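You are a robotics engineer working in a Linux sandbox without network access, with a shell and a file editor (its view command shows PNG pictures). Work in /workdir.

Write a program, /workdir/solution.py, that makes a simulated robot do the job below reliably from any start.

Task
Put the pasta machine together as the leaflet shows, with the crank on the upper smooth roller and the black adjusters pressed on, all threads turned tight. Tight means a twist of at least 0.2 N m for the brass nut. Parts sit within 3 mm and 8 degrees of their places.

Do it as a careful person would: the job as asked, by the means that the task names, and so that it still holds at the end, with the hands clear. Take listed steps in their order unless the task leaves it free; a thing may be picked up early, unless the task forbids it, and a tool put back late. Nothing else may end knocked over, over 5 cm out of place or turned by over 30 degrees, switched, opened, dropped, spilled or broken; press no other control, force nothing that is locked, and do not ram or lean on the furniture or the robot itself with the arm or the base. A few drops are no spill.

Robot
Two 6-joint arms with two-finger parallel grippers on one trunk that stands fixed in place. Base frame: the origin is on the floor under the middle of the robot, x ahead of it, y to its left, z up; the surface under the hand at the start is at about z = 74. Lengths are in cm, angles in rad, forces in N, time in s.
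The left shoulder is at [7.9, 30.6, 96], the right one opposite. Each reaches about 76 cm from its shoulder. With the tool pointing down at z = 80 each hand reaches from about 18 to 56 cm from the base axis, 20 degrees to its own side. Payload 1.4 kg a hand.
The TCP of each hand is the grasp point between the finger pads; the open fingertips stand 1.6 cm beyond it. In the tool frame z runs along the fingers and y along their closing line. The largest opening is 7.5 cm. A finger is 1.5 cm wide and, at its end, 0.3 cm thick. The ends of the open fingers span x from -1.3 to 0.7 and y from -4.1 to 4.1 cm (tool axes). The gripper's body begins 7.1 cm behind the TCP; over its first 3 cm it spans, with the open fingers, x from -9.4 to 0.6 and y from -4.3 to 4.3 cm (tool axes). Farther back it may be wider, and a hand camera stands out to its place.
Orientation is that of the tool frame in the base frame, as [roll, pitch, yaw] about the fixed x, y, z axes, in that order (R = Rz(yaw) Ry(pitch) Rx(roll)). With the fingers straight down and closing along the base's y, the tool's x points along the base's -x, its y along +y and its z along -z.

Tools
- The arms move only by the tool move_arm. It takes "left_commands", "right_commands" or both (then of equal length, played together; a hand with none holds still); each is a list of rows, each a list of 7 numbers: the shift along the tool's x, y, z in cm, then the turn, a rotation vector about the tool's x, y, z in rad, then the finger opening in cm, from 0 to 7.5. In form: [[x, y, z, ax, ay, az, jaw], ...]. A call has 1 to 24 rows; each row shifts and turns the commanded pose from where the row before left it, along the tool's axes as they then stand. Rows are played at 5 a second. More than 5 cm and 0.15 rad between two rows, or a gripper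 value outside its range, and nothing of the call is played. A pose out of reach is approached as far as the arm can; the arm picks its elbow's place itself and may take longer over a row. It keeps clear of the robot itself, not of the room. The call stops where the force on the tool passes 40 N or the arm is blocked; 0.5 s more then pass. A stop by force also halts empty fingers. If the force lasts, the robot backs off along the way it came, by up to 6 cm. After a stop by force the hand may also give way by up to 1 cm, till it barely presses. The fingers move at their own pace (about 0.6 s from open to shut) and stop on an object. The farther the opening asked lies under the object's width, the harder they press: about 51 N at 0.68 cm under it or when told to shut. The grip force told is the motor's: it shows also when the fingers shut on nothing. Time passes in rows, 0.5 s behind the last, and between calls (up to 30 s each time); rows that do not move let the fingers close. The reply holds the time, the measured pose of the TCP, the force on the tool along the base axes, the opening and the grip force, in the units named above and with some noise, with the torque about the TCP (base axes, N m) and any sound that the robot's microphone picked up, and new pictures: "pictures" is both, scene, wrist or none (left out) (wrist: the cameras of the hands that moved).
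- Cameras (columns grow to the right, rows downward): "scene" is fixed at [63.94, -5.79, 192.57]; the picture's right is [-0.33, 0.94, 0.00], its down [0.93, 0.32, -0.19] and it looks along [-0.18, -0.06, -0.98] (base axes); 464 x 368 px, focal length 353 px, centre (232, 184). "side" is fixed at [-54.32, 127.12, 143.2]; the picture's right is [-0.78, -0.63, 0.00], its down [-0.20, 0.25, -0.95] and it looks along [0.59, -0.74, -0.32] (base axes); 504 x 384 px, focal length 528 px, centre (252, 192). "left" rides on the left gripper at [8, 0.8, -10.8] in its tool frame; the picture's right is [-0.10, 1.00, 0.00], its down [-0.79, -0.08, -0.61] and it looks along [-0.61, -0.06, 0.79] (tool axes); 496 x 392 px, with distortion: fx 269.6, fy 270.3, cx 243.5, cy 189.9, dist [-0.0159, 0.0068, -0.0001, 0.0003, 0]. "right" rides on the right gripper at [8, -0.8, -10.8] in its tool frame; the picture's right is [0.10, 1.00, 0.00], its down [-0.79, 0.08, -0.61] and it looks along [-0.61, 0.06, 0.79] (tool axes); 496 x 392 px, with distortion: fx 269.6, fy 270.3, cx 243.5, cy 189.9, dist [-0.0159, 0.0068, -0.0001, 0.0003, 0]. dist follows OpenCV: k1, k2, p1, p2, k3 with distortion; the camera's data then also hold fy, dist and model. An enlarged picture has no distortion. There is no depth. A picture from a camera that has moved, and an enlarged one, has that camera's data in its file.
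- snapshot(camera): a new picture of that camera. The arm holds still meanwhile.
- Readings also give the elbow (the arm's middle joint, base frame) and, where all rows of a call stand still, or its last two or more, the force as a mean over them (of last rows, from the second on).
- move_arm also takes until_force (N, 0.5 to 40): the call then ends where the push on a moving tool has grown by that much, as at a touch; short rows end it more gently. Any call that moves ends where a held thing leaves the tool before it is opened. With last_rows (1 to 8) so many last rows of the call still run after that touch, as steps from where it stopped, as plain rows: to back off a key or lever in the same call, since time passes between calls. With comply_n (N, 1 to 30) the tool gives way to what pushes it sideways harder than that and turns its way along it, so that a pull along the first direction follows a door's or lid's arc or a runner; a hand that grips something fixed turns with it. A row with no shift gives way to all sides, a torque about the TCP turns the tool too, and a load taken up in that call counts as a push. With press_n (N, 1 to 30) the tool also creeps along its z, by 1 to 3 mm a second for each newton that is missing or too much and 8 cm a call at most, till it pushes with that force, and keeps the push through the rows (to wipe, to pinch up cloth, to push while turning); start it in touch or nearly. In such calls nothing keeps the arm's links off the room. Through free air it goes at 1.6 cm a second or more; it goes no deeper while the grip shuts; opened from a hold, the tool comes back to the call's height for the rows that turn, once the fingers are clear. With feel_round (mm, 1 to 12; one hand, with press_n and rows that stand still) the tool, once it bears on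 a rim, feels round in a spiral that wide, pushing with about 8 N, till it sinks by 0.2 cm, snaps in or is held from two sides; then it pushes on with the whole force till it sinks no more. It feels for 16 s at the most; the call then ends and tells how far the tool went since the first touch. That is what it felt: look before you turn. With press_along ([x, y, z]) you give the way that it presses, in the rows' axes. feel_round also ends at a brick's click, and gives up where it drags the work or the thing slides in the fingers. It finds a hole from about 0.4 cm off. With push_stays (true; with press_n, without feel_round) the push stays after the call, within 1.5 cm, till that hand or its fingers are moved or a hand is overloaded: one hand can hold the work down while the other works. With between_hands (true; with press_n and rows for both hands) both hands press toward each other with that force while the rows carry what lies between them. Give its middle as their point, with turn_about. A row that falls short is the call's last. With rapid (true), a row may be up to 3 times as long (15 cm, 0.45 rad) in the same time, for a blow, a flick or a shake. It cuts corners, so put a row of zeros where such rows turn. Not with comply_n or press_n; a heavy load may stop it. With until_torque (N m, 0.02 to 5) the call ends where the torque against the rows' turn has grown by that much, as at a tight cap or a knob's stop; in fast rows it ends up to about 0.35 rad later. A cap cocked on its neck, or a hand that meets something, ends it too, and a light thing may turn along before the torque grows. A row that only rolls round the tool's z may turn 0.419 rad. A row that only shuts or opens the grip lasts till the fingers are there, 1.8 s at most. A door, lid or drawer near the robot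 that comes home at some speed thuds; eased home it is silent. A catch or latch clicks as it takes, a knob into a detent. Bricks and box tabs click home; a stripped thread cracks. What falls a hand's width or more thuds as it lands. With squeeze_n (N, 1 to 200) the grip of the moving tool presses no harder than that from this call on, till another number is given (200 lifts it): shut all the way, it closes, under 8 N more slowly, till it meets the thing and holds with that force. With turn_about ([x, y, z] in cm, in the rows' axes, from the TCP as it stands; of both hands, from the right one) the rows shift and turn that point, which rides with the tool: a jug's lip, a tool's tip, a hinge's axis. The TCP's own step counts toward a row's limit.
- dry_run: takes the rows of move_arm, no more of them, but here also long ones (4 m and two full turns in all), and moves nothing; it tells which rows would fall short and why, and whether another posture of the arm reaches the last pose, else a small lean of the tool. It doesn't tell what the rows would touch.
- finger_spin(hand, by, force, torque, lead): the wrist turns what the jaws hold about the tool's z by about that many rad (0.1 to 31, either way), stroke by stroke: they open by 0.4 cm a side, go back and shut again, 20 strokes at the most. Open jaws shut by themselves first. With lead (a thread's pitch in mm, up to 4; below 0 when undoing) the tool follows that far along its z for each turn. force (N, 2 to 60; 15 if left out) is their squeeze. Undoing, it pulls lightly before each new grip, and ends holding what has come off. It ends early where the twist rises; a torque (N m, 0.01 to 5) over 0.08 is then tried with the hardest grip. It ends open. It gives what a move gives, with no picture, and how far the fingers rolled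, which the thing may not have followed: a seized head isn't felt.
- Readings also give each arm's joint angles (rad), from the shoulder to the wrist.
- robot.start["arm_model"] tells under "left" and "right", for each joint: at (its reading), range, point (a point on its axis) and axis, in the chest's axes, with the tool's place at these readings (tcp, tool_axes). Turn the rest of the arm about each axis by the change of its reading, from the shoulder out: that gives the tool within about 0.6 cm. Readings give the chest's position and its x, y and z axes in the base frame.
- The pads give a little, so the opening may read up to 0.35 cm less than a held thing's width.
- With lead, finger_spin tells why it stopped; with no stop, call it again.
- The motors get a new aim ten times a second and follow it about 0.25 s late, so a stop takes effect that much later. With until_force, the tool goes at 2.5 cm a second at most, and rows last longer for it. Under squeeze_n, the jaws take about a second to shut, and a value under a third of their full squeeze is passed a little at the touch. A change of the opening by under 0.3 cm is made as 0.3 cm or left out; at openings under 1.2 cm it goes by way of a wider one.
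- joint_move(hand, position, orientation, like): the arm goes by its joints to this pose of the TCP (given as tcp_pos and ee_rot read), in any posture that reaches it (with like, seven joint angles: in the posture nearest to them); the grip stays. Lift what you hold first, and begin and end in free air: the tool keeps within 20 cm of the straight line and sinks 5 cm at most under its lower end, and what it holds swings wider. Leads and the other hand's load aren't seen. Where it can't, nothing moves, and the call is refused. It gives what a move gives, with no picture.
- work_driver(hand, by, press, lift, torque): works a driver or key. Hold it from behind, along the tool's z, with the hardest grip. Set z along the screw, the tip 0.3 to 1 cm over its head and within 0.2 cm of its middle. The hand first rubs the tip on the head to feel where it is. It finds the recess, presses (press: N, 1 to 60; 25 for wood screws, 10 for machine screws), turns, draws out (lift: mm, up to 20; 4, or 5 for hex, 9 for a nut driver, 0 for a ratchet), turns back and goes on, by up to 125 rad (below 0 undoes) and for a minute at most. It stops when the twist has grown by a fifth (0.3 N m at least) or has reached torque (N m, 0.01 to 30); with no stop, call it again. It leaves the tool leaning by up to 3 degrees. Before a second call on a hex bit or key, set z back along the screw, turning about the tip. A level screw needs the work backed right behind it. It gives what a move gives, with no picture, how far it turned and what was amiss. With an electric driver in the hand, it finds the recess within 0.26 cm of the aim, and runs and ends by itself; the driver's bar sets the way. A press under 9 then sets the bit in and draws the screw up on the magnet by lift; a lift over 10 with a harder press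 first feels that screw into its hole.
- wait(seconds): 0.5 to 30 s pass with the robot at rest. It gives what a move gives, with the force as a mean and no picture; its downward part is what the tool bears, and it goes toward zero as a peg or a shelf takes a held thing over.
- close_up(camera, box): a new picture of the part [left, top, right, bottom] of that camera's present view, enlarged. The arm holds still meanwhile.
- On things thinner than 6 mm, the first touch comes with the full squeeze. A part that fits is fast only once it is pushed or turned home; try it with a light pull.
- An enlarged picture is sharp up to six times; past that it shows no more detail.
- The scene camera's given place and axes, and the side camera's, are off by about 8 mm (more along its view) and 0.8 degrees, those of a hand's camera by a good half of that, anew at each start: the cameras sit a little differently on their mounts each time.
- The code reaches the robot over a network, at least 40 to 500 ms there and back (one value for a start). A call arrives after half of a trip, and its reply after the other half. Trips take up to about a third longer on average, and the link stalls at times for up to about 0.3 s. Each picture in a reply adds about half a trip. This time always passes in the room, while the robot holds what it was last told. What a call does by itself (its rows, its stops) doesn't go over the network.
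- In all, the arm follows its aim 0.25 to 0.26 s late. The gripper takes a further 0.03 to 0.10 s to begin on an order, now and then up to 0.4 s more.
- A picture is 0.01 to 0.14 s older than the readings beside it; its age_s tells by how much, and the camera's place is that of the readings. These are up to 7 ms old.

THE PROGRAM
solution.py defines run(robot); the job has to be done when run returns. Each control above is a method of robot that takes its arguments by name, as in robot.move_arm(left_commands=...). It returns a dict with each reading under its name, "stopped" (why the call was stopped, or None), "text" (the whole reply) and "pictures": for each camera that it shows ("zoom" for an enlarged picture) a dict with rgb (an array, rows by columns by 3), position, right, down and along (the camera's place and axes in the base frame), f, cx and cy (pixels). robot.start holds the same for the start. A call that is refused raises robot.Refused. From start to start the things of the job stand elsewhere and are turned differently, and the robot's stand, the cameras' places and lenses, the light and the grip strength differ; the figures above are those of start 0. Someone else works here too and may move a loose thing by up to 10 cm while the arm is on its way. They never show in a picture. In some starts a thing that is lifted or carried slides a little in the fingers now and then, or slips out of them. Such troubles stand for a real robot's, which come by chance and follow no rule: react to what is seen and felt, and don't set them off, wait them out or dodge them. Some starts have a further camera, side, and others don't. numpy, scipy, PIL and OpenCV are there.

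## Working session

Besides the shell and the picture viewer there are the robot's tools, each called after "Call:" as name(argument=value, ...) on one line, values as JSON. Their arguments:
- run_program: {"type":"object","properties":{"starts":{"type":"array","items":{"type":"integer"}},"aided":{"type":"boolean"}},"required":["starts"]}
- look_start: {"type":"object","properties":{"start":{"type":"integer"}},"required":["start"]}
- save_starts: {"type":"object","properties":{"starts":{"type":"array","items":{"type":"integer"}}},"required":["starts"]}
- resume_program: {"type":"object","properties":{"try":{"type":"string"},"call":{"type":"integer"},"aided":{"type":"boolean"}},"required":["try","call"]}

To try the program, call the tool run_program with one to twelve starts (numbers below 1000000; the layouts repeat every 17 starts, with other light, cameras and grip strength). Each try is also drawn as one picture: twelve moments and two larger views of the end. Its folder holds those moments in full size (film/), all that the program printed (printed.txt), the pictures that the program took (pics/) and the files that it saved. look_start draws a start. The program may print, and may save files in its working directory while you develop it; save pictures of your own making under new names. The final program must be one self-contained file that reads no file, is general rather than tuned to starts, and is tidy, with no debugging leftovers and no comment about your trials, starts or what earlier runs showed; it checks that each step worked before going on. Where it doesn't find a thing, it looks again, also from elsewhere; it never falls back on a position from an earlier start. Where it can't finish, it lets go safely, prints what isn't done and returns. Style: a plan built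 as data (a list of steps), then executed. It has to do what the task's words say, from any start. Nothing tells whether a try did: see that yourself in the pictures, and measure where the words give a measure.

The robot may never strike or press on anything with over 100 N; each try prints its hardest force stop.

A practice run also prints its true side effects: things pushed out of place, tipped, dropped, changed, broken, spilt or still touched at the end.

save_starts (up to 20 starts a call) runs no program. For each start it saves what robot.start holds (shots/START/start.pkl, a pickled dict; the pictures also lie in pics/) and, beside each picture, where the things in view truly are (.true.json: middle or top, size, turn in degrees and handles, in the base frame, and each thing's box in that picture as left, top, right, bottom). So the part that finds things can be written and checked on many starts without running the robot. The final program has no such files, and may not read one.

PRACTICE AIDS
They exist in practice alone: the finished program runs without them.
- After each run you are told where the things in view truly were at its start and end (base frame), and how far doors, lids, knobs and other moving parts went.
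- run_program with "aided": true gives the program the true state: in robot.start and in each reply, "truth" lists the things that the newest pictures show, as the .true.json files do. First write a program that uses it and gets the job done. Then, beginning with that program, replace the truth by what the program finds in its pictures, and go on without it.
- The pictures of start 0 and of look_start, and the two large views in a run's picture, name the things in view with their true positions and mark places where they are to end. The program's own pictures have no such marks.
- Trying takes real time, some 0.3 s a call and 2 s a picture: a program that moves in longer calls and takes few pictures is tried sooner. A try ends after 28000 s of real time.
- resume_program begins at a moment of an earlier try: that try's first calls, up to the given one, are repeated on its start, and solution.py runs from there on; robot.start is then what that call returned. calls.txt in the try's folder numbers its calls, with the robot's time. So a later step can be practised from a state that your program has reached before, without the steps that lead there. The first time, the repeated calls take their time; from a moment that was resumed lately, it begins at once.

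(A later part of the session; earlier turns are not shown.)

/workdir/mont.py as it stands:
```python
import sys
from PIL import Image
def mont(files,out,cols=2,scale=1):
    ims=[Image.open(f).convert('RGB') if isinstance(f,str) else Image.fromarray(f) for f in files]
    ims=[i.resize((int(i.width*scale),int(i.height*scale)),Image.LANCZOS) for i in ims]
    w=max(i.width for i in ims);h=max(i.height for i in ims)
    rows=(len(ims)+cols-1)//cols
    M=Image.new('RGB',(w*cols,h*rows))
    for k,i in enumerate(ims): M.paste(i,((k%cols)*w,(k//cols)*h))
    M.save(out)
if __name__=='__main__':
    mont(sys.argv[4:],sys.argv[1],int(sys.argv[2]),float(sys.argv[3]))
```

View /tmp/a.png

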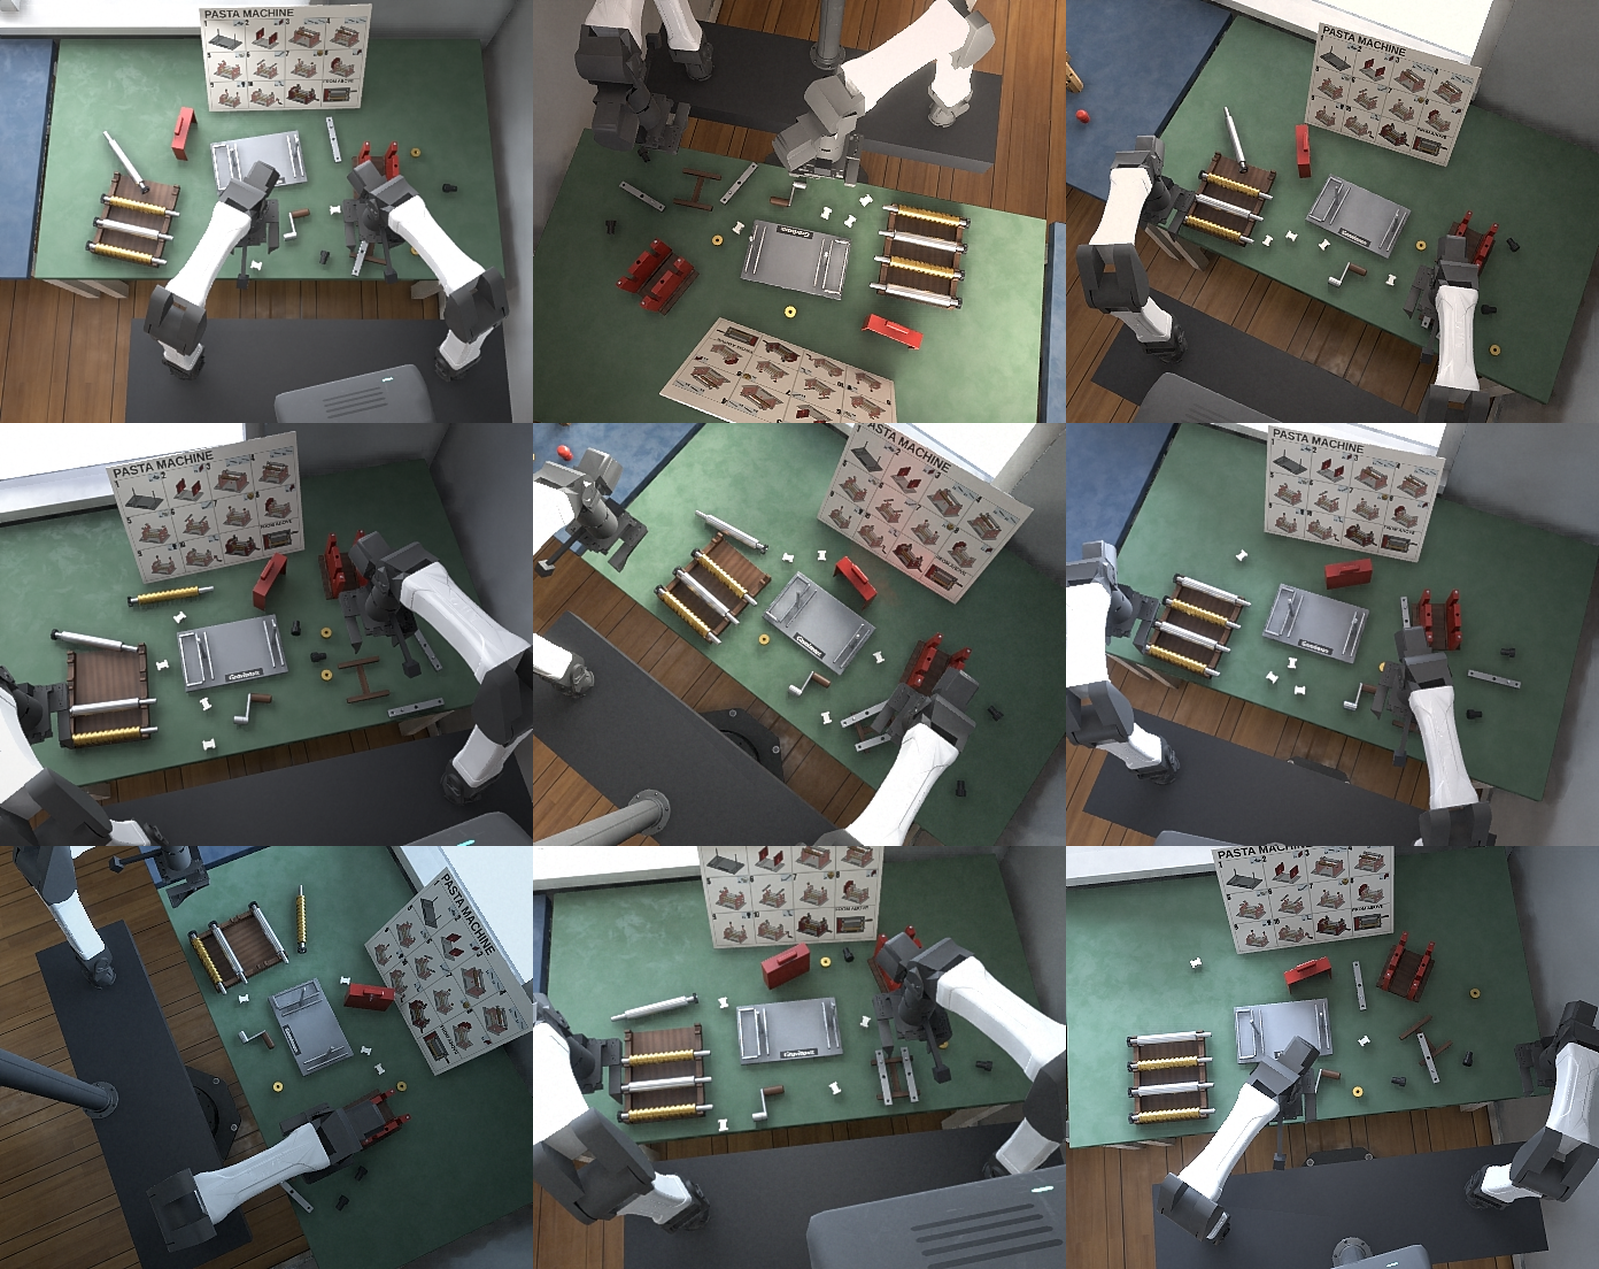

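View /tmp/b.png

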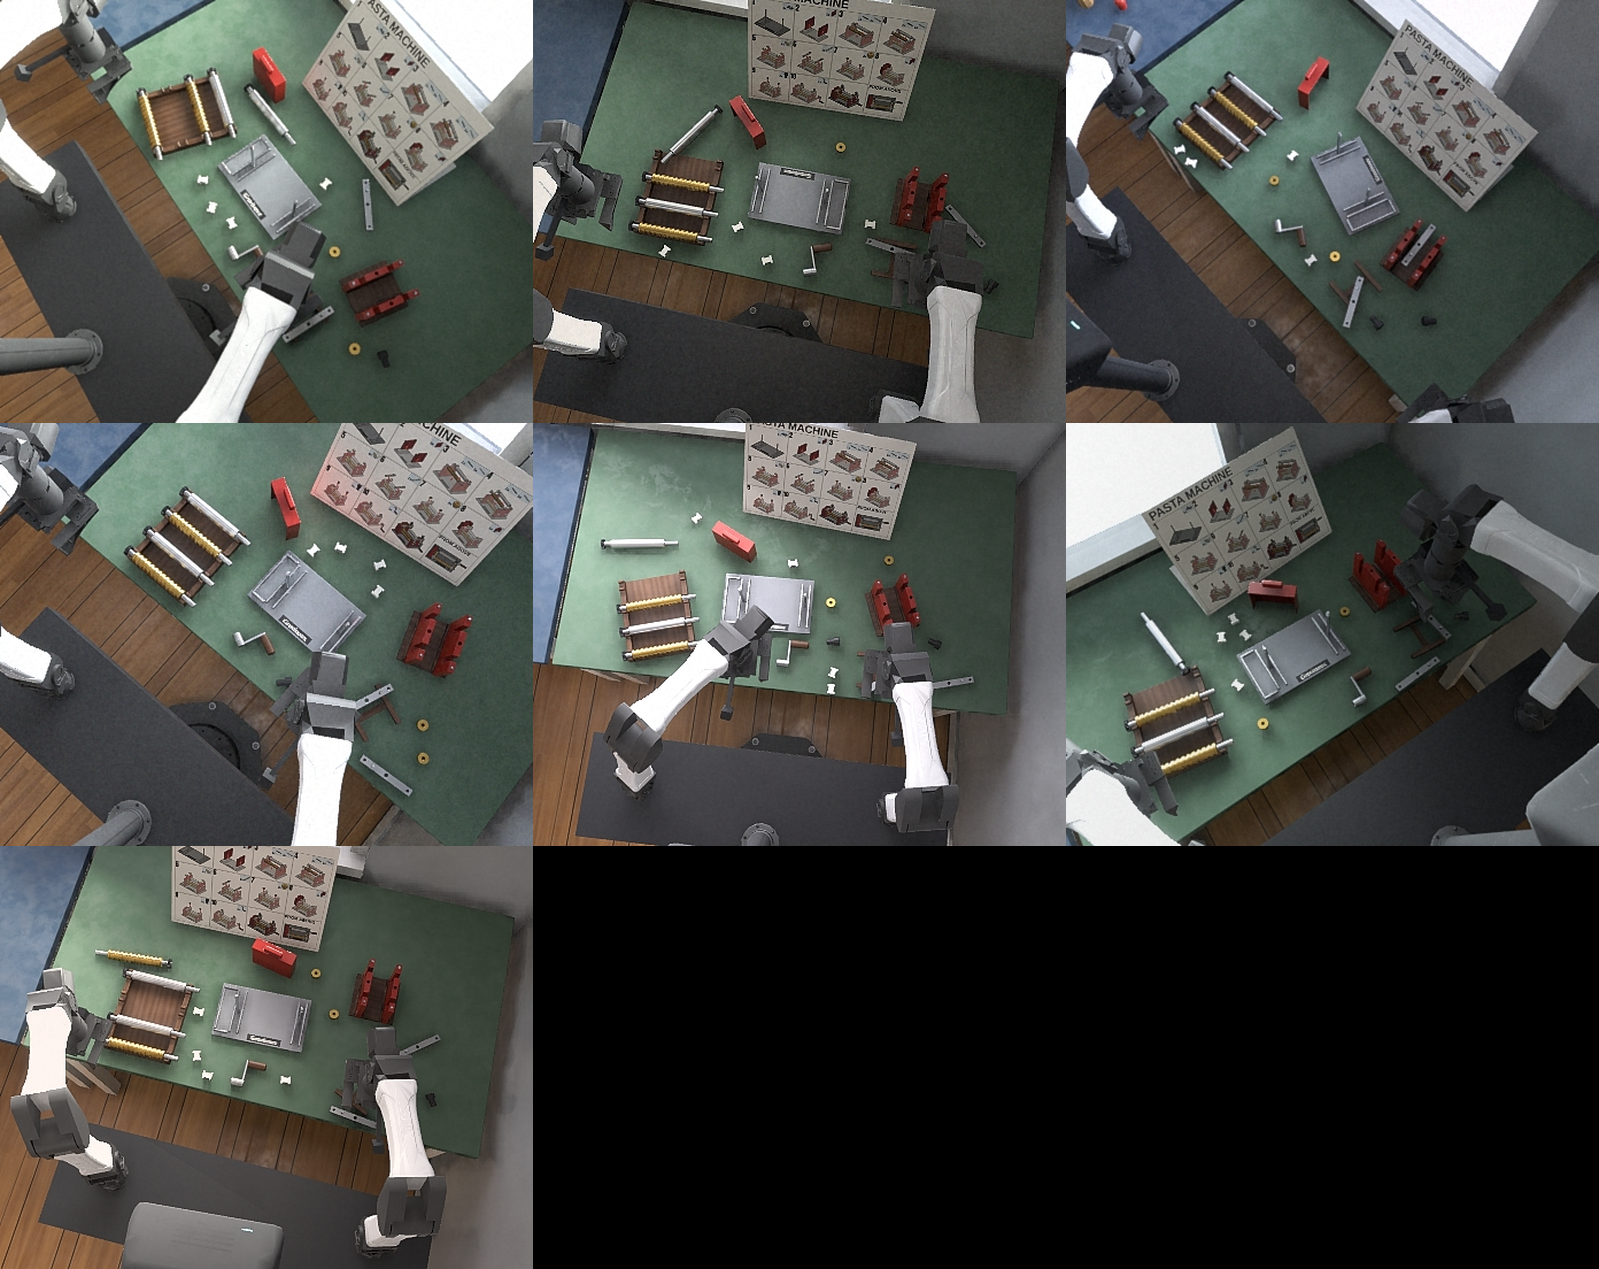

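```bash
cd /workdir; python3 - <<'E'
import json,pickle,glob
for s in range(17):
    T={}
    for f in glob.glob(f'shots/{s}/pics/*.true.json'):
        for t in json.load(open(f))['things']:
            T[(t['name'],tuple(t['centre']))]=t
    o=[]
    for k in sorted(T):
        t=T[k]
        n=''.join(w[0] for w in t['name'].split()).upper() if ' ' in t['name'] else t['name']
        o.append('%s(%.0f,%.0f,%.1f y%.0f%s)'%(n,*t['centre'],t['yaw'],' t%d'%t['tilt'] if t['tilt'] else ''))
    print(s,' '.join(o))
    for t in T.values():
        if t['name'] not in globals().setdefault('S',{}): S[t['name']]=t
for k,v in S.items(): print(v)
E
cat > solution.py <<'E'
import numpy as np
def run(robot):
    for y in (8,40,72):
      for x in (175,225,275):
        r=robot.close_up(camera='scene',box=[x-5,y-5,x+55,y+42])
E
```

```text
0 BN(36,-27,74.9 y113) CH(36,-20,75.0 y-92 t90) GG(62,-1,79.4 y9) MB(50,-5,80.6 y-90) RR(42,27,76.6 y-105) RR(54,24,76.6 y-105) SF(57,-38,79.9 y-85) SF(57,-44,79.9 y-85) SB(31,-10,75.0 y-149) SB(35,1,75.0 y29) SB(39,10,75.0 y142) SB(66,-14,75.0 y90) SR(48,25,76.6 y-105) SR(68,21,75.5 y164 t2) TB(40,-54,75.1 y-85) TB(61,-27,75.1 y-83)
1 BN(62,-28,74.9 y-106) CH(42,4,75.0 y-78 t90) GG(66,34,79.4 y-101) MB(59,14,80.6 y-81) RR(33,48,76.6 y-103) RR(46,45,76.6 y-103) SF(55,-21,79.9 y-90) SF(55,-14,79.9 y-90) SB(31,14,75.0 y76) SB(41,21,75.0 y-87) SB(45,12,75.0 y-59) SB(46,-6,75.0 y95) SR(40,46,76.6 y-103) SR(59,50,75.5 y36 t3) TB(34,-13,76.3 y-110 t7) TB(66,-6,75.1 y-80)
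2 BN(58,4,74.9 y162) CH(30,-3,75.0 y-91 t90) GG(58,27,79.4 y-10) MB(46,3,80.6 y-90) RR(29,32,76.6 y-90) RR(42,32,76.6 y-90) SF(55,-30,79.9 y-115) SF(58,-24,79.9 y-115) SB(28,17,75.0 y135) SB(33,8,75.0 y166) SB(34,14,75.0 y-24) SB(41,-13,75.0 y-22) SR(35,32,76.6 y-90) SR(48,32,76.6 y-90) TB(30,-16,75.1 y-116) TB(38,-38,75.1 y-19)
3 BN(56,-12,74.9 y-134) CH(41,2,75.0 y-90 t90) GG(67,26,79.4 y119) MB(57,6,80.6 y-92) RR(38,38,76.6 y-85) RR(50,39,76.6 y-85) SF(60,-27,79.9 y-93) SF(60,-20,79.9 y-93) SB(41,24,75.0 y-6) SB(44,-9,75.0 y2) SB(44,19,75.0 y-94) SB(46,10,75.0 y-22) SR(44,39,76.6 y-85) SR(63,47,75.5 y43 t2) TB(42,-27,76.3 y-103) TB(43,-21,76.3 y-88)
4 BN(46,-15,74.9 y-11) CH(31,6,75.0 y-107 t90) GG(60,-4,79.4 y-130) MB(46,8,80.6 y-90) RR(32,38,76.6 y-94) RR(63,21,75.3 y-91) SF(61,-27,79.9 y-94) SF(61,-20,79.9 y-94) SB(25,17,75.0 y92) SB(35,17,75.0 y17) SB(46,25,75.0 y-81) SB(57,19,75.0 y120) SR(38,38,76.6 y-94) SR(55,40,75.5 y-113 t5) TB(24,-30,75.1 y2) TB(38,-37,75.1 y103)
5 BN(40,6,74.9 y-13) CH(37,-10,75.0 y-83 t90) GG(64,-3,79.4 y166) MB(51,-2,80.6 y-90) RR(33,24,76.6 y-94) RR(46,23,76.6 y-94) SF(58,-28,79.9 y-80) SF(59,-35,79.9 y-80) SB(34,-18,75.0 y-127) SB(53,-19,75.0 y60) SB(60,14,75.0 y-68) SB(66,8,75.0 y-143) SR(39,24,76.6 y-94) SR(57,31,75.3 y98) TB(38,-31,76.3 y-124) TB(40,-24,76.3 y61)
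6 BN(48,-24,74.9 y162) CH(37,-7,75.0 y-87 t90) GG(66,7,79.4 y29) MB(52,11,80.6 y-89) RR(31,39,76.6 y-92) RR(44,39,76.6 y-92) SF(60,-16,79.9 y-71) SF(62,-22,79.9 y-71) SB(34,9,75.0 y105) SB(35,16,75.0 y72) SB(40,13,75.0 y12) SB(63,35,75.0 y-25) SR(38,39,76.6 y-92) SR(51,39,76.6 y-92) TB(52,-36,75.1 y-175) TB(60,-11,75.1 y-67)
7 BN(36,-13,74.9 y16) CH(36,1,75.0 y-84 t90) GG(68,-1,79.4 y59) MB(51,-1,80.6 y-91) RR(33,27,76.6 y-85) RR(63,30,75.3 y67) SF(55,-26,79.9 y-85) SF(55,-34,79.9 y-85) SB(38,14,75.0 y168) SB(62,-13,75.0 y137) SB(63,-19,75.0 y-84) SB(66,7,75.0 y147) SR(39,28,76.6 y-85) SR(52,29,76.6 y-85) TB(29,-38,75.1 y24) TB(36,-29,76.3 y-102)
8 BN(38,-28,74.9 y164) CH(28,14,75.0 y-86 t90) GG(61,7,79.4 y23) MB(46,8,80.6 y-90) RR(28,37,76.6 y-90) RR(41,37,76.6 y-90) SF(57,-18,79.9 y-77) SF(59,-25,79.9 y-77) SB(24,25,75.0 y1) SB(30,-1,75.0 y21) SB(45,-11,75.0 y152) SB(54,23,75.0 y11) SR(35,37,76.6 y-90) SR(55,40,75.3 y100) TB(31,-19,76.3 y-89) TB(31,-13,76.3 y-89)
9 BN(55,-40,74.9 y56) CH(37,2,75.0 y-110 t90) GG(64,3,79.4 y-165) MB(51,11,80.6 y-91) RR(33,40,76.6 y-91) RR(46,40,76.6 y-91) SF(62,-26,79.9 y-119) SF(65,-20,79.9 y-119) SB(34,16,75.0 y27) SB(38,17,75.0 y123) SB(46,-9,75.0 y-63) SB(72,32,75.0 y-72) SR(39,40,76.6 y-91) SR(52,40,76.6 y-91) TB(40,-25,76.3 y100) TB(61,-10,75.1 y92)
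10 BN(43,-32,74.9 y-143) CH(35,-1,75.0 y-96 t90) GG(66,35,79.4 y-4) MB(50,11,80.6 y-88) RR(34,42,76.6 y-107) RR(46,38,76.6 y-107) SF(54,-29,79.9 y-101) SF(56,-22,79.9 y-101) SB(35,14,75.0 y-141) SB(36,8,75.0 y-103) SB(37,21,75.0 y138) SB(62,3,75.0 y-168) SR(52,36,76.6 y-107) SR(61,27,75.3 y-88) TB(38,-22,76.3 y-93) TB(67,-7,75.1 y-33)
11 BN(65,-10,74.9 y-94) CH(35,-10,75.0 y-70 t90) GG(66,15,79.4 y135) MB(50,-2,80.6 y91) RR(34,27,76.6 y-89) RR(47,27,76.6 y-89) SF(54,-36,79.9 y-91) SF(54,-29,79.9 y-91) SB(29,28,75.0 y158) SB(33,2,75.0 y-62) SB(39,11,75.0 y131) SB(47,-21,75.0 y93) SR(41,27,76.6 y-89) SR(61,29,75.5 y149 t2) TB(42,-28,75.8 y172 t25) TB(52,-45,75.1 y141)
12 BN(47,22,74.9 y149) CH(40,8,75.0 y-122 t90) GG(74,35,79.4 y-73) MB(62,6,80.6 y72) RR(40,42,76.6 y-85) RR(53,43,76.6 y-85) SF(58,-15,79.9 y-81) SF(60,-22,79.9 y-81) SB(34,41,75.0 y123) SB(35,46,75.0 y154) SB(40,-1,75.0 y174) SB(56,24,75.0 y-176) SR(46,43,76.6 y-85) SR(59,44,76.6 y-85) TB(40,-16,76.3 y-61 t7) TB(62,-17,75.9 y98)
13 BN(50,-36,74.9 y-47) CH(40,6,75.0 y-114 t90) GG(68,20,79.4 y149) MB(55,2,80.6 y-92) RR(37,32,76.6 y-90) RR(50,32,76.6 y-90) SF(65,-22,79.9 y-73) SF(67,-29,79.9 y-73) SB(66,9,75.0 y172) SB(68,-9,75.0 y178) SB(70,5,75.0 y-74) SB(73,-5,75.0 y149) SR(44,32,76.6 y-90) SR(57,32,76.6 y-90) TB(36,-36,75.1 y4) TB(46,-22,76.3 y-112)
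14 BN(71,-25,74.9 y-180) CH(42,-2,75.0 y-90 t90) GG(70,17,79.4 y-26) MB(55,6,80.6 y-89) RR(40,32,76.6 y-74) RR(52,36,76.6 y-74) SF(56,-24,79.9 y-69) SF(59,-31,79.9 y-69) SB(34,-13,75.0 y-180) SB(38,-13,75.0 y165) SB(67,1,75.0 y104) SB(77,29,75.0 y139) SR(46,34,76.6 y-74) SR(68,44,75.3 y-83 t48) TB(38,-27,76.1 y-136 t12) TB(39,-44,75.1 y-164)
15 BN(53,-15,74.9 y-46) CH(34,-7,75.0 y-94 t90) GG(64,-1,79.4 y140) MB(50,2,80.6 y-91) RR(41,36,76.6 y-100) RR(54,33,76.6 y-100) SF(55,-31,79.9 y-90) SF(55,-24,79.9 y-90) SB(50,18,75.0 y21) SB(61,10,75.0 y13) SB(64,15,75.0 y156) SB(67,10,75.0 y177) SR(47,34,76.6 y-100) SR(71,28,75.4 y6 t1) TB(29,-20,75.1 y-177) TB(38,-32,76.3 y95)
16 BN(61,-11,74.9 y31) CH(39,7,75.0 y-89 t90) GG(71,8,79.4 y-12) MB(55,7,80.6 y-88) RR(38,36,76.6 y-91) RR(63,46,75.3 y95) SF(68,-18,79.9 y-89) SF(68,-24,79.9 y-89) SB(36,17,75.0 y91) SB(40,-3,75.0 y99) SB(41,21,75.0 y-160) SB(52,24,75.0 y91) SR(45,36,76.6 y-91) SR(58,36,76.6 y-91) TB(35,-22,75.1 y-7) TB(57,-34,75.1 y39)
{'name': 'machine base', 'centre': [49.6, -5.1, 80.6], 'size': [24.4, 15.0, 13.2], 'yaw': -90.0, 'tilt': 0, 'foot_top_z': [74.0, 87.3], 'box': [-15, 196, 88, 306]}
{'name': 'smooth roller', 'centre': [48.0, 25.2, 76.6], 'size': [21.3, 2.6, 2.6], 'yaw': -105.0, 'tilt': 0, 'foot_top_z': [75.3, 77.9], 'box': [101, 211, 245, 233]}
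{'name': 'ribbed roller', 'centre': [54.3, 23.5, 76.6], 'size': [21.3, 2.6, 2.6], 'yaw': -105.0, 'tilt': 0, 'foot_top_z': [75.3, 77.9], 'box': [179, 241, 242, 261]}
{'name': 'slide block', 'centre': [38.8, 10.0, 75.0], 'size': [2.4, 1.9, 2.0], 'yaw': 142.0, 'tilt': 0, 'foot_top_z': [74.0, 76.0], 'box': [43, 168, 63, 190]}
{'name': 'side frame', 'centre': [56.8, -37.5, 79.9], 'size': [1.4, 13.2, 10.2], 'yaw': -85.0, 'tilt': 0, 'foot_top_z': [74.8, 85.0]}
{'name': 'top bar', 'centre': [40.2, -54.4, 75.1], 'size': [1.6, 13.2, 2.2], 'yaw': -85.0, 'tilt': 0, 'foot_top_z': [74.0, 76.2]}
{'name': 'gear guard', 'centre': [62.2, -0.8, 79.4], 'size': [3.2, 11.6, 10.8], 'yaw': 9.0, 'tilt': 0, 'foot_top_z': [74.0, 84.8], 'box': [19, 278, 72, 334]}
{'name': 'crank handle', 'centre': [35.6, -19.5, 75.0], 'size': [8.0, 2.0, 7.5], 'yaw': -92.0, 'tilt': 90, 'foot_top_z': [74.0, 76.0]}
{'name': 'brass nut', 'centre': [36.1, -27.3, 74.9], 'size': [2.5, 2.5, 1.9], 'yaw': 113.0, 'tilt': 0, 'foot_top_z': [74.0, 75.9]}
```

Call:
run_program(starts=[1])

```text
start 1: the program ran to its end; ended at 1 s after 9 calls; force stops 0; side effects: none; picture: runs/003_start1/film.png
truly, at the start (base frame, cm): machine base middle [59.0, 14.0, 80.6], turned -81.0 degrees; smooth roller middle [39.7, 46.3, 76.6], turned -103.0 degrees; ribbed roller middle [46.1, 44.9, 76.6], turned -103.0 degrees; smooth roller middle [59.0, 50.1, 75.5], turned 36.0 degrees; ribbed roller middle [33.4, 47.7, 76.6], turned -103.0 degrees; slide block middle [44.7, 12.1, 75.0], turned -59.0 degrees; slide block middle [40.6, 20.9, 75.0], turned -87.0 degrees; side frame middle [54.7, -14.0, 79.9], turned -90.0 degrees; top bar middle [34.2, -12.9, 76.3], turned -110.0 degrees; slide block middle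 [30.7, 14.4, 75.0], turned 76.0 degrees; slide block middle [45.5, -6.3, 75.0], turned 95.0 degrees; side frame middle [54.7, -21.0, 79.9], turned -90.0 degrees; top bar middle [65.7, -6.5, 75.1], turned -80.0 degrees; gear guard middle [65.7, 33.8, 79.4], turned -101.0 degrees; crank handle middle [41.7, 3.8, 75.0], turned -78.0 degrees; brass nut middle [61.6, -28.5, 74.9], turned -106.0 degrees
truly, at the end (base frame, cm): machine base middle [59.0, 14.0, 80.6], turned -81.0 degrees; smooth roller middle [39.7, 46.3, 76.6], turned -103.0 degrees; ribbed roller middle [46.1, 44.9, 76.6], turned -103.0 degrees; smooth roller middle [59.0, 50.1, 75.5], turned 36.0 degrees; ribbed roller middle [33.4, 47.7, 76.6], turned -103.0 degrees; slide block middle [44.7, 12.1, 75.0], turned -59.0 degrees; slide block middle [40.6, 20.9, 75.0], turned -87.0 degrees; side frame middle [54.7, -14.0, 79.9], turned -90.0 degrees; top bar middle [34.2, -12.9, 76.3], turned -110.0 degrees; slide block middle [30.7, 14.4, 75.0], turned 76.0 degrees; slide block middle [45.5, -6.3, 75.0], turned 95.0 degrees; side frame middle [54.7, -21.0, 79.9], turned -90.0 degrees; top bar middle [65.7, -6.5, 75.1], turned -80.0 degrees; gear guard middle [65.7, 33.8, 79.4], turned -101.0 degrees; crank handle middle [41.7, 3.8, 75.0], turned -78.0 degrees; brass nut middle [61.6, -28.5, 74.9], turned -106.0 degrees
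```

```bash
cd /workdir; python3 mont.py /tmp/a.png 3 1.3 runs/003_start1/pics/00{4,5,6,7,8,9}_zoom.png
```

```text
(no output)
```

View /tmp/a.png

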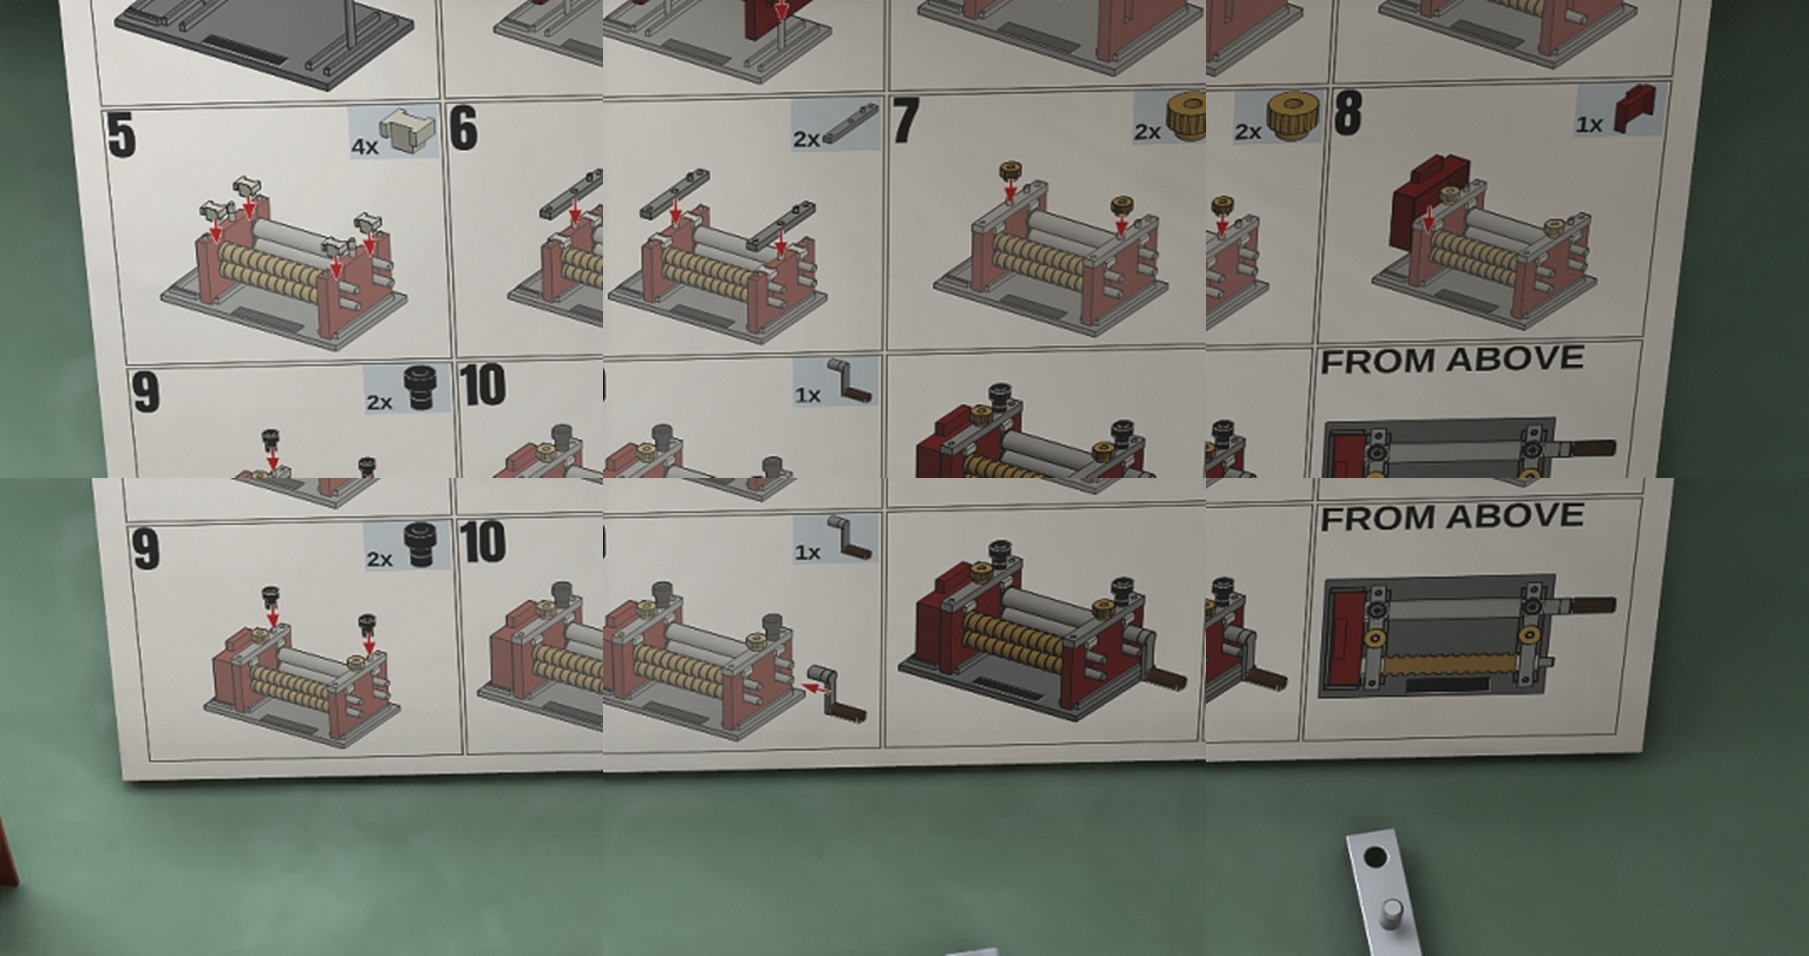

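```bash
mkdir -p /workdir/src /workdir/dev; cd /workdir; mv mont.py dev/; python3 - <<'E'
import pickle,numpy as np
from scipy.spatial.transform import Rotation as Ro
np.set_printoptions(precision=3,suppress=True)
for s in (0,1,5):
  d=pickle.load(open(f'shots/{s}/start.pkl','rb'))
  for h in ('left','right'):
    m=d['arm_model'][h]
    P=np.array(m['point']);A=np.array(m['axis']);q=np.array(m['at']);t=np.array(m['tcp']);X=np.array(m['tool_axes'])
    q0=np.array([0,0,0,np.pi/2,np.pi/2,np.pi/2,0])
    for i in range(7):
        if i==2: continue
        R=Ro.from_rotvec(A[i]/np.linalg.norm(A[i])*(q0[i]-q[i])).as_matrix()
        for j in range(i+1,7):
            P[j]=P[i]+R@(P[j]-P[i]);A[j]=R@A[j]
        t=P[i]+R@(t-P[i]);X=X@R.T
    print(s,h,P.ravel(),A.ravel(),t,X.ravel())
print(d['text']); print(d['pictures']['left'].keys())
E
```

```text
0 left [ 6.    30.    -4.09   7.996 29.996  0.     7.996 29.996  0.     8.
 29.992 26.406 32.501 29.996 32.405 36.45  29.998 25.007 32.497 30.002
 21.47 ] [ 0.  0. -1. -0.  1.  0.  0.  0.  0. -0.  1. -0. -0.  1. -0.  1.  0.  0.
 -0. -0.  1.] [28.103 30.003  8.375] [-1. -0. -0. -0.  1. -0.  0.  0. -1.]
0 right [  6.    -30.     -4.09    8.    -29.998   0.      8.    -29.998   0.
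   8.007 -30.001  26.397  32.507 -29.991  32.394  36.448 -30.     24.993
  32.506 -30.003  21.463] [ 0.  0.  1. -0.  1.  0.  0.  0.  0. -0.  1. -0. -0.  1. -0. -1. -0.  0.
 -0. -0. -1.] [ 28.1   -30.005   8.365] [-1. -0.  0.  0.  1. -0. -0. -0. -1.]
1 left [ 6.    30.    -4.09   7.995 30.     0.     7.995 30.     0.     8.
 29.998 26.404 32.499 29.998 32.4   36.451 29.995 25.006 32.499 30.004
 21.468] [ 0.  0. -1. -0.  1.  0.  0.  0.  0. -0.  1.  0. -0.  1.  0.  1. -0.  0.
 -0.  0.  1.] [28.096 29.998  8.368] [-1.  0. -0.  0.  1.  0.  0. -0. -1.]
1 right [  6.    -30.     -4.09    8.003 -30.002   0.      8.003 -30.002   0.
   7.997 -29.998  26.401  32.501 -29.996  32.394  36.455 -30.004  25.002
  32.504 -29.999  21.463] [ 0.  0.  1.  0.  1.  0.  0.  0.  0.  0.  1.  0.  0.  1.  0. -1.  0.  0.
 -0.  0. -1.] [ 28.106 -29.997   8.371] [-1.  0.  0.  0.  1.  0. -0.  0. -1.]
5 left [ 6.    30.    -4.09   7.996 29.996  0.     7.996 29.996  0.     8.001
 29.996 26.401 32.501 29.997 32.399 36.449 30.001 25.004 32.506 29.999
 21.475] [ 0.  0. -1.  0.  1.  0.  0.  0.  0.  0.  1. -0.  0.  1. -0.  1. -0.  0.
 -0. -0.  1.] [28.107 30.002  8.369] [-1.  0. -0.  0.  1.  0.  0.  0. -1.]
5 right [  6.    -30.     -4.09    8.    -29.996  -0.      8.    -29.996  -0.
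   7.997 -29.997  26.401  32.5   -30.001  32.401  36.445 -30.002  24.997
  32.499 -30.002  21.468] [ 0.  0.  1. -0.  1.  0.  0.  0.  0. -0.  1.  0. -0.  1.  0. -1. -0. -0.
  0.  0. -1.] [ 28.104 -29.995   8.368] [-1. -0. -0. -0.  1.  0.  0.  0. -1.]
time: 0.0
left_tcp_pos: [30.18, 39.02, 95.66]
left_ee_rot: [3.131, -0.031, -3.13]
left_wrist_force: [0.7, -0.5, -0.2]
left_moment: [0.02, 0.06, -0.02]
left_grip_width: 7.5
left_finger_force: 0.0
left_joint angles: [-0.297, 0.134, 0.0, 1.78, 1.253, 1.59, -0.284]
left_elbow: [11.31, 31.6, 122.2]
right_tcp_pos: [36.26, -30.49, 95.89]
right_ee_rot: [3.129, 0.019, -3.117]
right_wrist_force: [0.5, 0.2, 0.5]
right_moment: [0.01, 0.02, 0.0]
right_grip_width: 7.5
right_finger_force: 0.0
right_joint angles: [-0.017, 0.269, 0.0, 1.6, 1.253, 1.559, -0.04]
right_elbow: [15.01, -30.2, 121.42]
chest position: [-0.01, 0.0, 96.01]
chest axes: [[1.0, 0.0, 0.0], [0.0, 1.0, 0.0], [0.0, 0.0, 1.0]]
dict_keys(['position', 'right', 'down', 'along', 'f', 'cx', 'cy', 'fy', 'dist', 'model', 'age_s', 'rgb'])
```

Call:
save_starts(starts=[17,18,34,35,1001])

```text
shots/17: start.pkl, pics/000_scene.true.json, pics/000_right.true.json, pics/000_left.true.json, pics/000_side.true.json
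shots/18: start.pkl, pics/000_scene.true.json, pics/000_right.true.json, pics/000_left.true.json, pics/000_side.true.json
shots/34: start.pkl, pics/000_scene.true.json, pics/000_right.true.json, pics/000_left.true.json, pics/000_side.true.json
shots/35: start.pkl, pics/000_scene.true.json, pics/000_right.true.json, pics/000_left.true.json, pics/000_side.true.json
shots/1001: start.pkl, pics/000_scene.true.json, pics/000_right.true.json, pics/000_left.true.json, pics/000_side.true.json
```

```bash
cd /workdir; python3 - <<'E'
import json,pickle,glob
for s in (0,17,34,1,18,35,1001,15):
    d=pickle.load(open(f'shots/{s}/start.pkl','rb'))
    T=json.load(open(f'shots/{s}/pics/000_scene.true.json'))['things']
    print(s,list(d['pictures']),d['pictures']['scene']['position'],d['pictures']['scene']['f'],d['pictures']['left']['f'],d['pictures']['left']['rgb'].shape,[(t['centre'],t['yaw']) for t in T[:4]])
E
```

```text
0 ['scene', 'right', 'left', 'side'] [ 63.94  -5.79 192.57] 352.9 269.6 (392, 496, 3) [([49.6, -5.1, 80.6], -90.0), ([48.0, 25.2, 76.6], -105.0), ([54.3, 23.5, 76.6], -105.0), ([67.7, 20.7, 75.5], 164.0)]
17 ['scene', 'right', 'left', 'side'] [  9.73  -3.2  223.8 ] 495.5 269.6 (392, 496, 3) [([49.6, -5.1, 80.6], -90.0), ([48.0, 25.2, 76.6], -105.0), ([54.3, 23.5, 76.6], -105.0), ([67.7, 20.7, 75.5], 164.0)]
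34 ['scene', 'right', 'left', 'side'] [ 20.29   8.02 189.11] 358.1 269.6 (392, 496, 3) [([49.6, -5.1, 80.6], -90.0), ([48.0, 25.2, 76.6], -105.0), ([54.3, 23.5, 76.6], -105.0), ([67.7, 20.7, 75.5], 164.0)]
1 ['scene', 'right', 'left', 'side'] [  5.1   10.63 223.38] 505.5 269.6 (392, 496, 3) [([59.0, 14.0, 80.6], -81.0), ([39.7, 46.3, 76.6], -103.0), ([46.1, 44.9, 76.6], -103.0), ([59.0, 50.1, 75.5], 36.0)]
18 ['scene', 'right', 'left', 'side'] [ 10.37  -4.19 190.21] 394.5 269.6 (392, 496, 3) [([59.0, 14.0, 80.6], -81.0), ([39.7, 46.3, 76.6], -103.0), ([46.1, 44.9, 76.6], -103.0), ([59.0, 50.1, 75.5], 36.0)]
35 ['scene', 'right', 'left', 'side'] [  3.46   5.35 222.85] 505.5 269.6 (392, 496, 3) [([59.0, 14.0, 80.6], -81.0), ([39.7, 46.3, 76.6], -103.0), ([46.1, 44.9, 76.6], -103.0), ([59.0, 50.1, 75.5], 36.0)]
1001 ['scene', 'right', 'left', 'side'] [  6.73  17.61 215.53] 505.5 269.6 (392, 496, 3) [([49.9, 2.4, 80.6], -91.0), ([47.2, 34.4, 76.6], -100.0), ([53.6, 33.3, 76.6], -100.0), ([70.6, 27.7, 75.4], 6.0)]
15 ['scene', 'right', 'left', 'side'] [  9.33  18.03 179.05] 397.2 269.6 (392, 496, 3) [([49.9, 2.4, 80.6], -91.0), ([47.2, 34.4, 76.6], -100.0), ([53.6, 33.3, 76.6], -100.0), ([70.6, 27.7, 75.4], 6.0)]
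```

```bash
cd /workdir; cat > src/a_geom.py <<'E'
"""Assembles the pasta machine with two arms, guided by the scene camera and the hand cameras."""
import math
import time

import cv2
import numpy as np
from scipy import ndimage
from scipy.spatial.transform import Rotation

# ---------------------------------------------------------------- poses (4x4 matrices, cm)

HANDS = ("left", "right")
EX, EY, EZ = np.eye(3)
DEG = math.pi / 180


def unit(v):
    v = np.asarray(v, float)
    return v / (np.linalg.norm(v, axis=-1, keepdims=True) + 1e-12)


def rot(vector):
    return cv2.Rodrigues(np.array(vector, float))[0]


def rotvec(R):
    return Rotation.from_matrix(R[:3, :3]).as_rotvec()


def pose(p=(0, 0, 0), R=None):
    T = np.eye(4)
    T[:3, 3] = p
    if R is not None:
        T[:3, :3] = R
    return T


def turn(axis, angle):
    return pose(R=rot(np.asarray(axis, float) * angle))


def shift(x=0.0, y=0.0, z=0.0):
    return pose((x, y, z))


def inv(T):
    return pose(-T[:3, :3].T @ T[:3, 3], T[:3, :3].T)


def apply(T, points):
    return np.asarray(points, float) @ T[:3, :3].T + T[:3, 3]


def moved(T, by):
    return pose(T[:3, 3] + by, T[:3, :3])


def gap(A, B):
    """Distance and angle between two poses."""
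    cos = (np.trace(A[:3, :3].T @ B[:3, :3]) - 1) / 2
    return float(np.linalg.norm(A[:3, 3] - B[:3, 3])), math.acos(min(1.0, max(-1.0, cos)))


def between(A, B, s):
    return pose(A[:3, 3] + s * (B[:3, 3] - A[:3, 3]), A[:3, :3] @ rot(s * rotvec(A[:3, :3].T @ B[:3, :3])))


def heading(T, axis=0):
    return math.atan2(T[1, axis], T[0, axis])


def wrap(angle):
    return (angle + math.pi) % (2 * math.pi) - math.pi


def tool_pose(p, yaw=0.0, pitch=0.0, roll=0.0):
    """Fingers down, camera on the near side; pitch tips the fingers forward, roll tips them sideways."""
    return pose(p, rot(EZ * yaw) @ rot(EX * roll) @ rot(-EY * pitch) @ np.diag([-1.0, 1.0, -1.0]))
E
cat > src/b_kin.py <<'E'
# ---------------------------------------------------------------- arm kinematics

class Kinematics:
    """Closed-form model of one arm: swivel, shoulder, elbow, wrist pitch, wrist roll, tool spin."""

    UPPER, FORE, FORE_BEND = 26.4, math.hypot(24.5, 6.0), math.atan2(24.5, 6.0)
    OUTSET, NECK, REACH, CRANK = 2.0, 7.4, 16.63, 4.4
    HOME = np.diag([-1.0, 1.0, -1.0])

    def __init__(self, start, hand):
        model = start["arm_model"][hand]
        chest = np.array(start["chest position"], float)
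        self.root = np.array([model["point"][0][0], model["point"][0][1], model["point"][1][2]]) + chest
        self.side = -1.0 if hand == "left" else 1.0
        self.limits = np.array([model["range"][i] for i in (0, 1, 3, 4, 5, 6)])

    def solve(self, T):
        """Joint angles (n, 6), the margin to the nearest limit in rad, and elbow and wrist points."""
        T = np.asarray(T).reshape(-1, 4, 4)
        R = T[:, :3, :3]
        centre = T[:, :3, 3] - self.REACH * R[:, :, 2] - self.CRANK * R[:, :, 0] - self.root
        swivel = np.arctan2(centre[:, 1], centre[:, 0])
        c, s = np.cos(swivel)[:, None], np.sin(swivel)[:, None]
        B = R @ self.HOME
        M0, M1, M2 = c * B[:, 0] + s * B[:, 1], c * B[:, 1] - s * B[:, 0], B[:, 2]
        pitch = np.arctan2(M0[:, 2], M2[:, 2])
        roll = -np.arcsin(np.clip(M1[:, 2], -1, 1))
        spin = np.arctan2(M1[:, 0], M1[:, 1])
        r = np.hypot(centre[:, 0], centre[:, 1]) - self.OUTSET + self.NECK * np.sin(pitch)
        z = centre[:, 2] + self.NECK * np.cos(pitch)
        span = np.hypot(r, z)
        cos = (span ** 2 - self.UPPER ** 2 - self.FORE ** 2) / (2 * self.UPPER * self.FORE)
        bend = np.arccos(np.clip(cos, -1, 1))
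        shoulder = np.arctan2(r, z) - np.arctan2(self.FORE * np.sin(bend), self.UPPER + self.FORE * np.cos(bend))
        elbow = bend - self.FORE_BEND + math.pi / 2
        q = np.stack([self.side * swivel, shoulder, elbow, pitch - shoulder - elbow + math.pi,
                      math.pi / 2 - self.side * roll, -self.side * spin], 1)
        margin = np.minimum(q - self.limits[:, 0], self.limits[:, 1] - q).min(1)
        margin = np.minimum(margin, np.where(cos < 1, bend - 0.25, -0.25 - (span - self.UPPER - self.FORE) / 10))
        out = np.concatenate([c, s, 0 * c], 1)
        joint = lambda radius, height: self.root + (radius[:, None] + self.OUTSET) * out + height[:, None] * EZ
        points = np.stack([joint(self.UPPER * np.sin(shoulder), self.UPPER * np.cos(shoulder)), joint(r, z),
                           centre + self.root], 1)
        return q, margin, points

    def margin(self, T):
        return self.solve(T)[1]

    def forward(self, q):
        pitch = q[1] + q[2] + q[3] - math.pi
        fore = q[1] + q[2] - math.pi / 2 + self.FORE_BEND
        r = self.OUTSET + self.UPPER * math.sin(q[1]) + self.FORE * math.sin(fore) - self.NECK * math.sin(pitch)
        z = self.UPPER * math.cos(q[1]) + self.FORE * math.cos(fore) - self.NECK * math.cos(pitch)
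        swivel = rot(EZ * self.side * q[0])
        R = swivel @ rot(EY * pitch) @ rot(EX * self.side * (math.pi / 2 - q[4])) @ rot(-EZ * self.side * q[5]) @ self.HOME
        return pose(self.root + swivel @ (r, 0, z) + self.REACH * R[:, 2] + self.CRANK * R[:, 0], R)


def read_pose(reply, hand):
    return pose(reply[hand + "_tcp_pos"], Rotation.from_euler("xyz", reply[hand + "_ee_rot"]).as_matrix())


def read_joints(reply, hand):
    return np.array(reply[hand + "_joint angles"], float)[[0, 1, 3, 4, 5, 6]]
E
cat > dev/build.py <<'E'
#!/usr/bin/env python3
"""build.py [extra files...]: concatenates src/*.py (+extras) into solution.py"""
import sys,glob
fs=sorted(glob.glob('/workdir/src/*.py'))+sys.argv[1:]
open('/workdir/solution.py','w').write('\n\n\n'.join(open(f).read().strip('\n') for f in fs)+'\n')
E
cat > dev/lib.py <<'E'
import glob,pickle,json,sys,os
for _f in sorted(glob.glob('/workdir/src/*.py')):
    exec(compile(open(_f).read(),_f,'exec'),globals())
np.set_printoptions(precision=3,suppress=True,linewidth=170)
from mont import mont
from PIL import Image
def start(s): return pickle.load(open(f'/workdir/shots/{s}/start.pkl','rb'))
def truth(s):
    T={}
    for f in glob.glob(f'/workdir/shots/{s%17}/pics/*.true.json'):
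        for t in json.load(open(f))['things']: T[(t['name'],tuple(t['centre']))]=t
    return [T[k] for k in sorted(T)]
def loadpic(f):
    d=json.load(open(f[:-4]+'.json')); d['rgb']=np.array(Image.open(f).convert('RGB')); return d
E
cd dev; python3 - <<'E'
from lib import *
for s in (0,1,9):
  d=start(s)
  for h in HANDS:
    k=Kinematics(d,h); T=read_pose(d,h); q,m,p=k.solve(T)
    print(q[0]-read_joints(d,h),m,p[0,0]-d[h+'_elbow'],gap(k.forward(read_joints(d,h)),T))
    pic=d['pictures'][h]; C=pose(pic['position'],np.array([pic['right'],pic['down'],pic['along']]).T); print((inv(T)@C)[:3].ravel())
# reach map: min pitch needed, radial tilt
k=Kinematics(d,'left')
for z in (75,78,84,90,98):
    o=[]
    for th in (0,10,20,30,40,50,60,70):
        r=np.arange(10,85,.5); m=k.margin([tool_pose((6+x,30,z),0,th*DEG) for x in r]); o.append('%d:%.0f-%.0f'%(th,r[m>0].min(),r[m>0].max()) if (m>0).any() else '-')
    print(z,o)
E
```

```text
[-0.    -0.     0.001  0.     0.001  0.   ] [0.285] [ 0.035  0.    -0.013] (0.035839872805853344, 0.0013805530850551381)
[ -0.096  -0.787  -0.609   8.015   0.995  -0.076  -0.06    0.684   0.001  -0.612   0.791 -10.855]
[-0.     0.001 -0.001 -0.001  0.     0.   ] [0.195] [-0.013 -0.025 -0.031] (0.049178957421343296, 0.0012357820457049085)
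[  0.098  -0.786  -0.61    7.928   0.995   0.078   0.06   -0.775   0.     -0.613   0.79  -10.826]
[-0.001 -0.001  0.002 -0.001  0.002 -0.   ] [0.161] [-0.052  0.004  0.021] (0.06381756585832465, 0.0021562826828647234)
[ -0.098  -0.787  -0.609   7.967   0.995  -0.078  -0.059   0.874  -0.001  -0.612   0.791 -10.8  ]
[ 0.     0.001 -0.001 -0.001  0.001  0.001] [0.266] [ 0.029  0.016 -0.037] (0.058613756374517295, 0.0017140002810011943)
[  0.097  -0.787  -0.609   8.068   0.995   0.076   0.061  -0.841  -0.002  -0.612   0.791 -10.789]
[-0.     0.     0.     0.    -0.001 -0.001] [0.118] [ 0.01  -0.021 -0.025] (0.023280257096875864, 0.001846162580608113)
[ -0.1    -0.787  -0.609   7.999   0.995  -0.079  -0.061   0.92   -0.     -0.612   0.791 -10.881]
[ 0.    -0.     0.001  0.001 -0.002  0.001] [0.284] [ 0.034 -0.061  0.057] (0.06508146431854417, 0.002394059908942115)
[  0.097  -0.788  -0.608   8.031   0.995   0.077   0.058  -0.873   0.001  -0.611   0.792 -10.819]
75 ['0:10-48', '10:10-52', '20:14-57', '30:18-61', '40:23-65', '50:26-68', '60:32-72', '70:42-74']
78 ['0:10-48', '10:10-52', '20:12-56', '30:18-61', '40:22-65', '50:26-68', '60:29-72', '70:40-74']
84 ['0:10-47', '10:10-52', '20:10-56', '30:10-60', '40:12-64', '50:23-68', '60:28-72', '70:32-74']
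90 ['0:10-45', '10:10-50', '20:10-54', '30:10-58', '40:10-62', '50:14-67', '60:18-70', '70:29-74']
98 ['0:10-38', '10:10-45', '20:10-50', '30:10-54', '40:10-60', '50:10-64', '60:13-68', '70:18-72']
```

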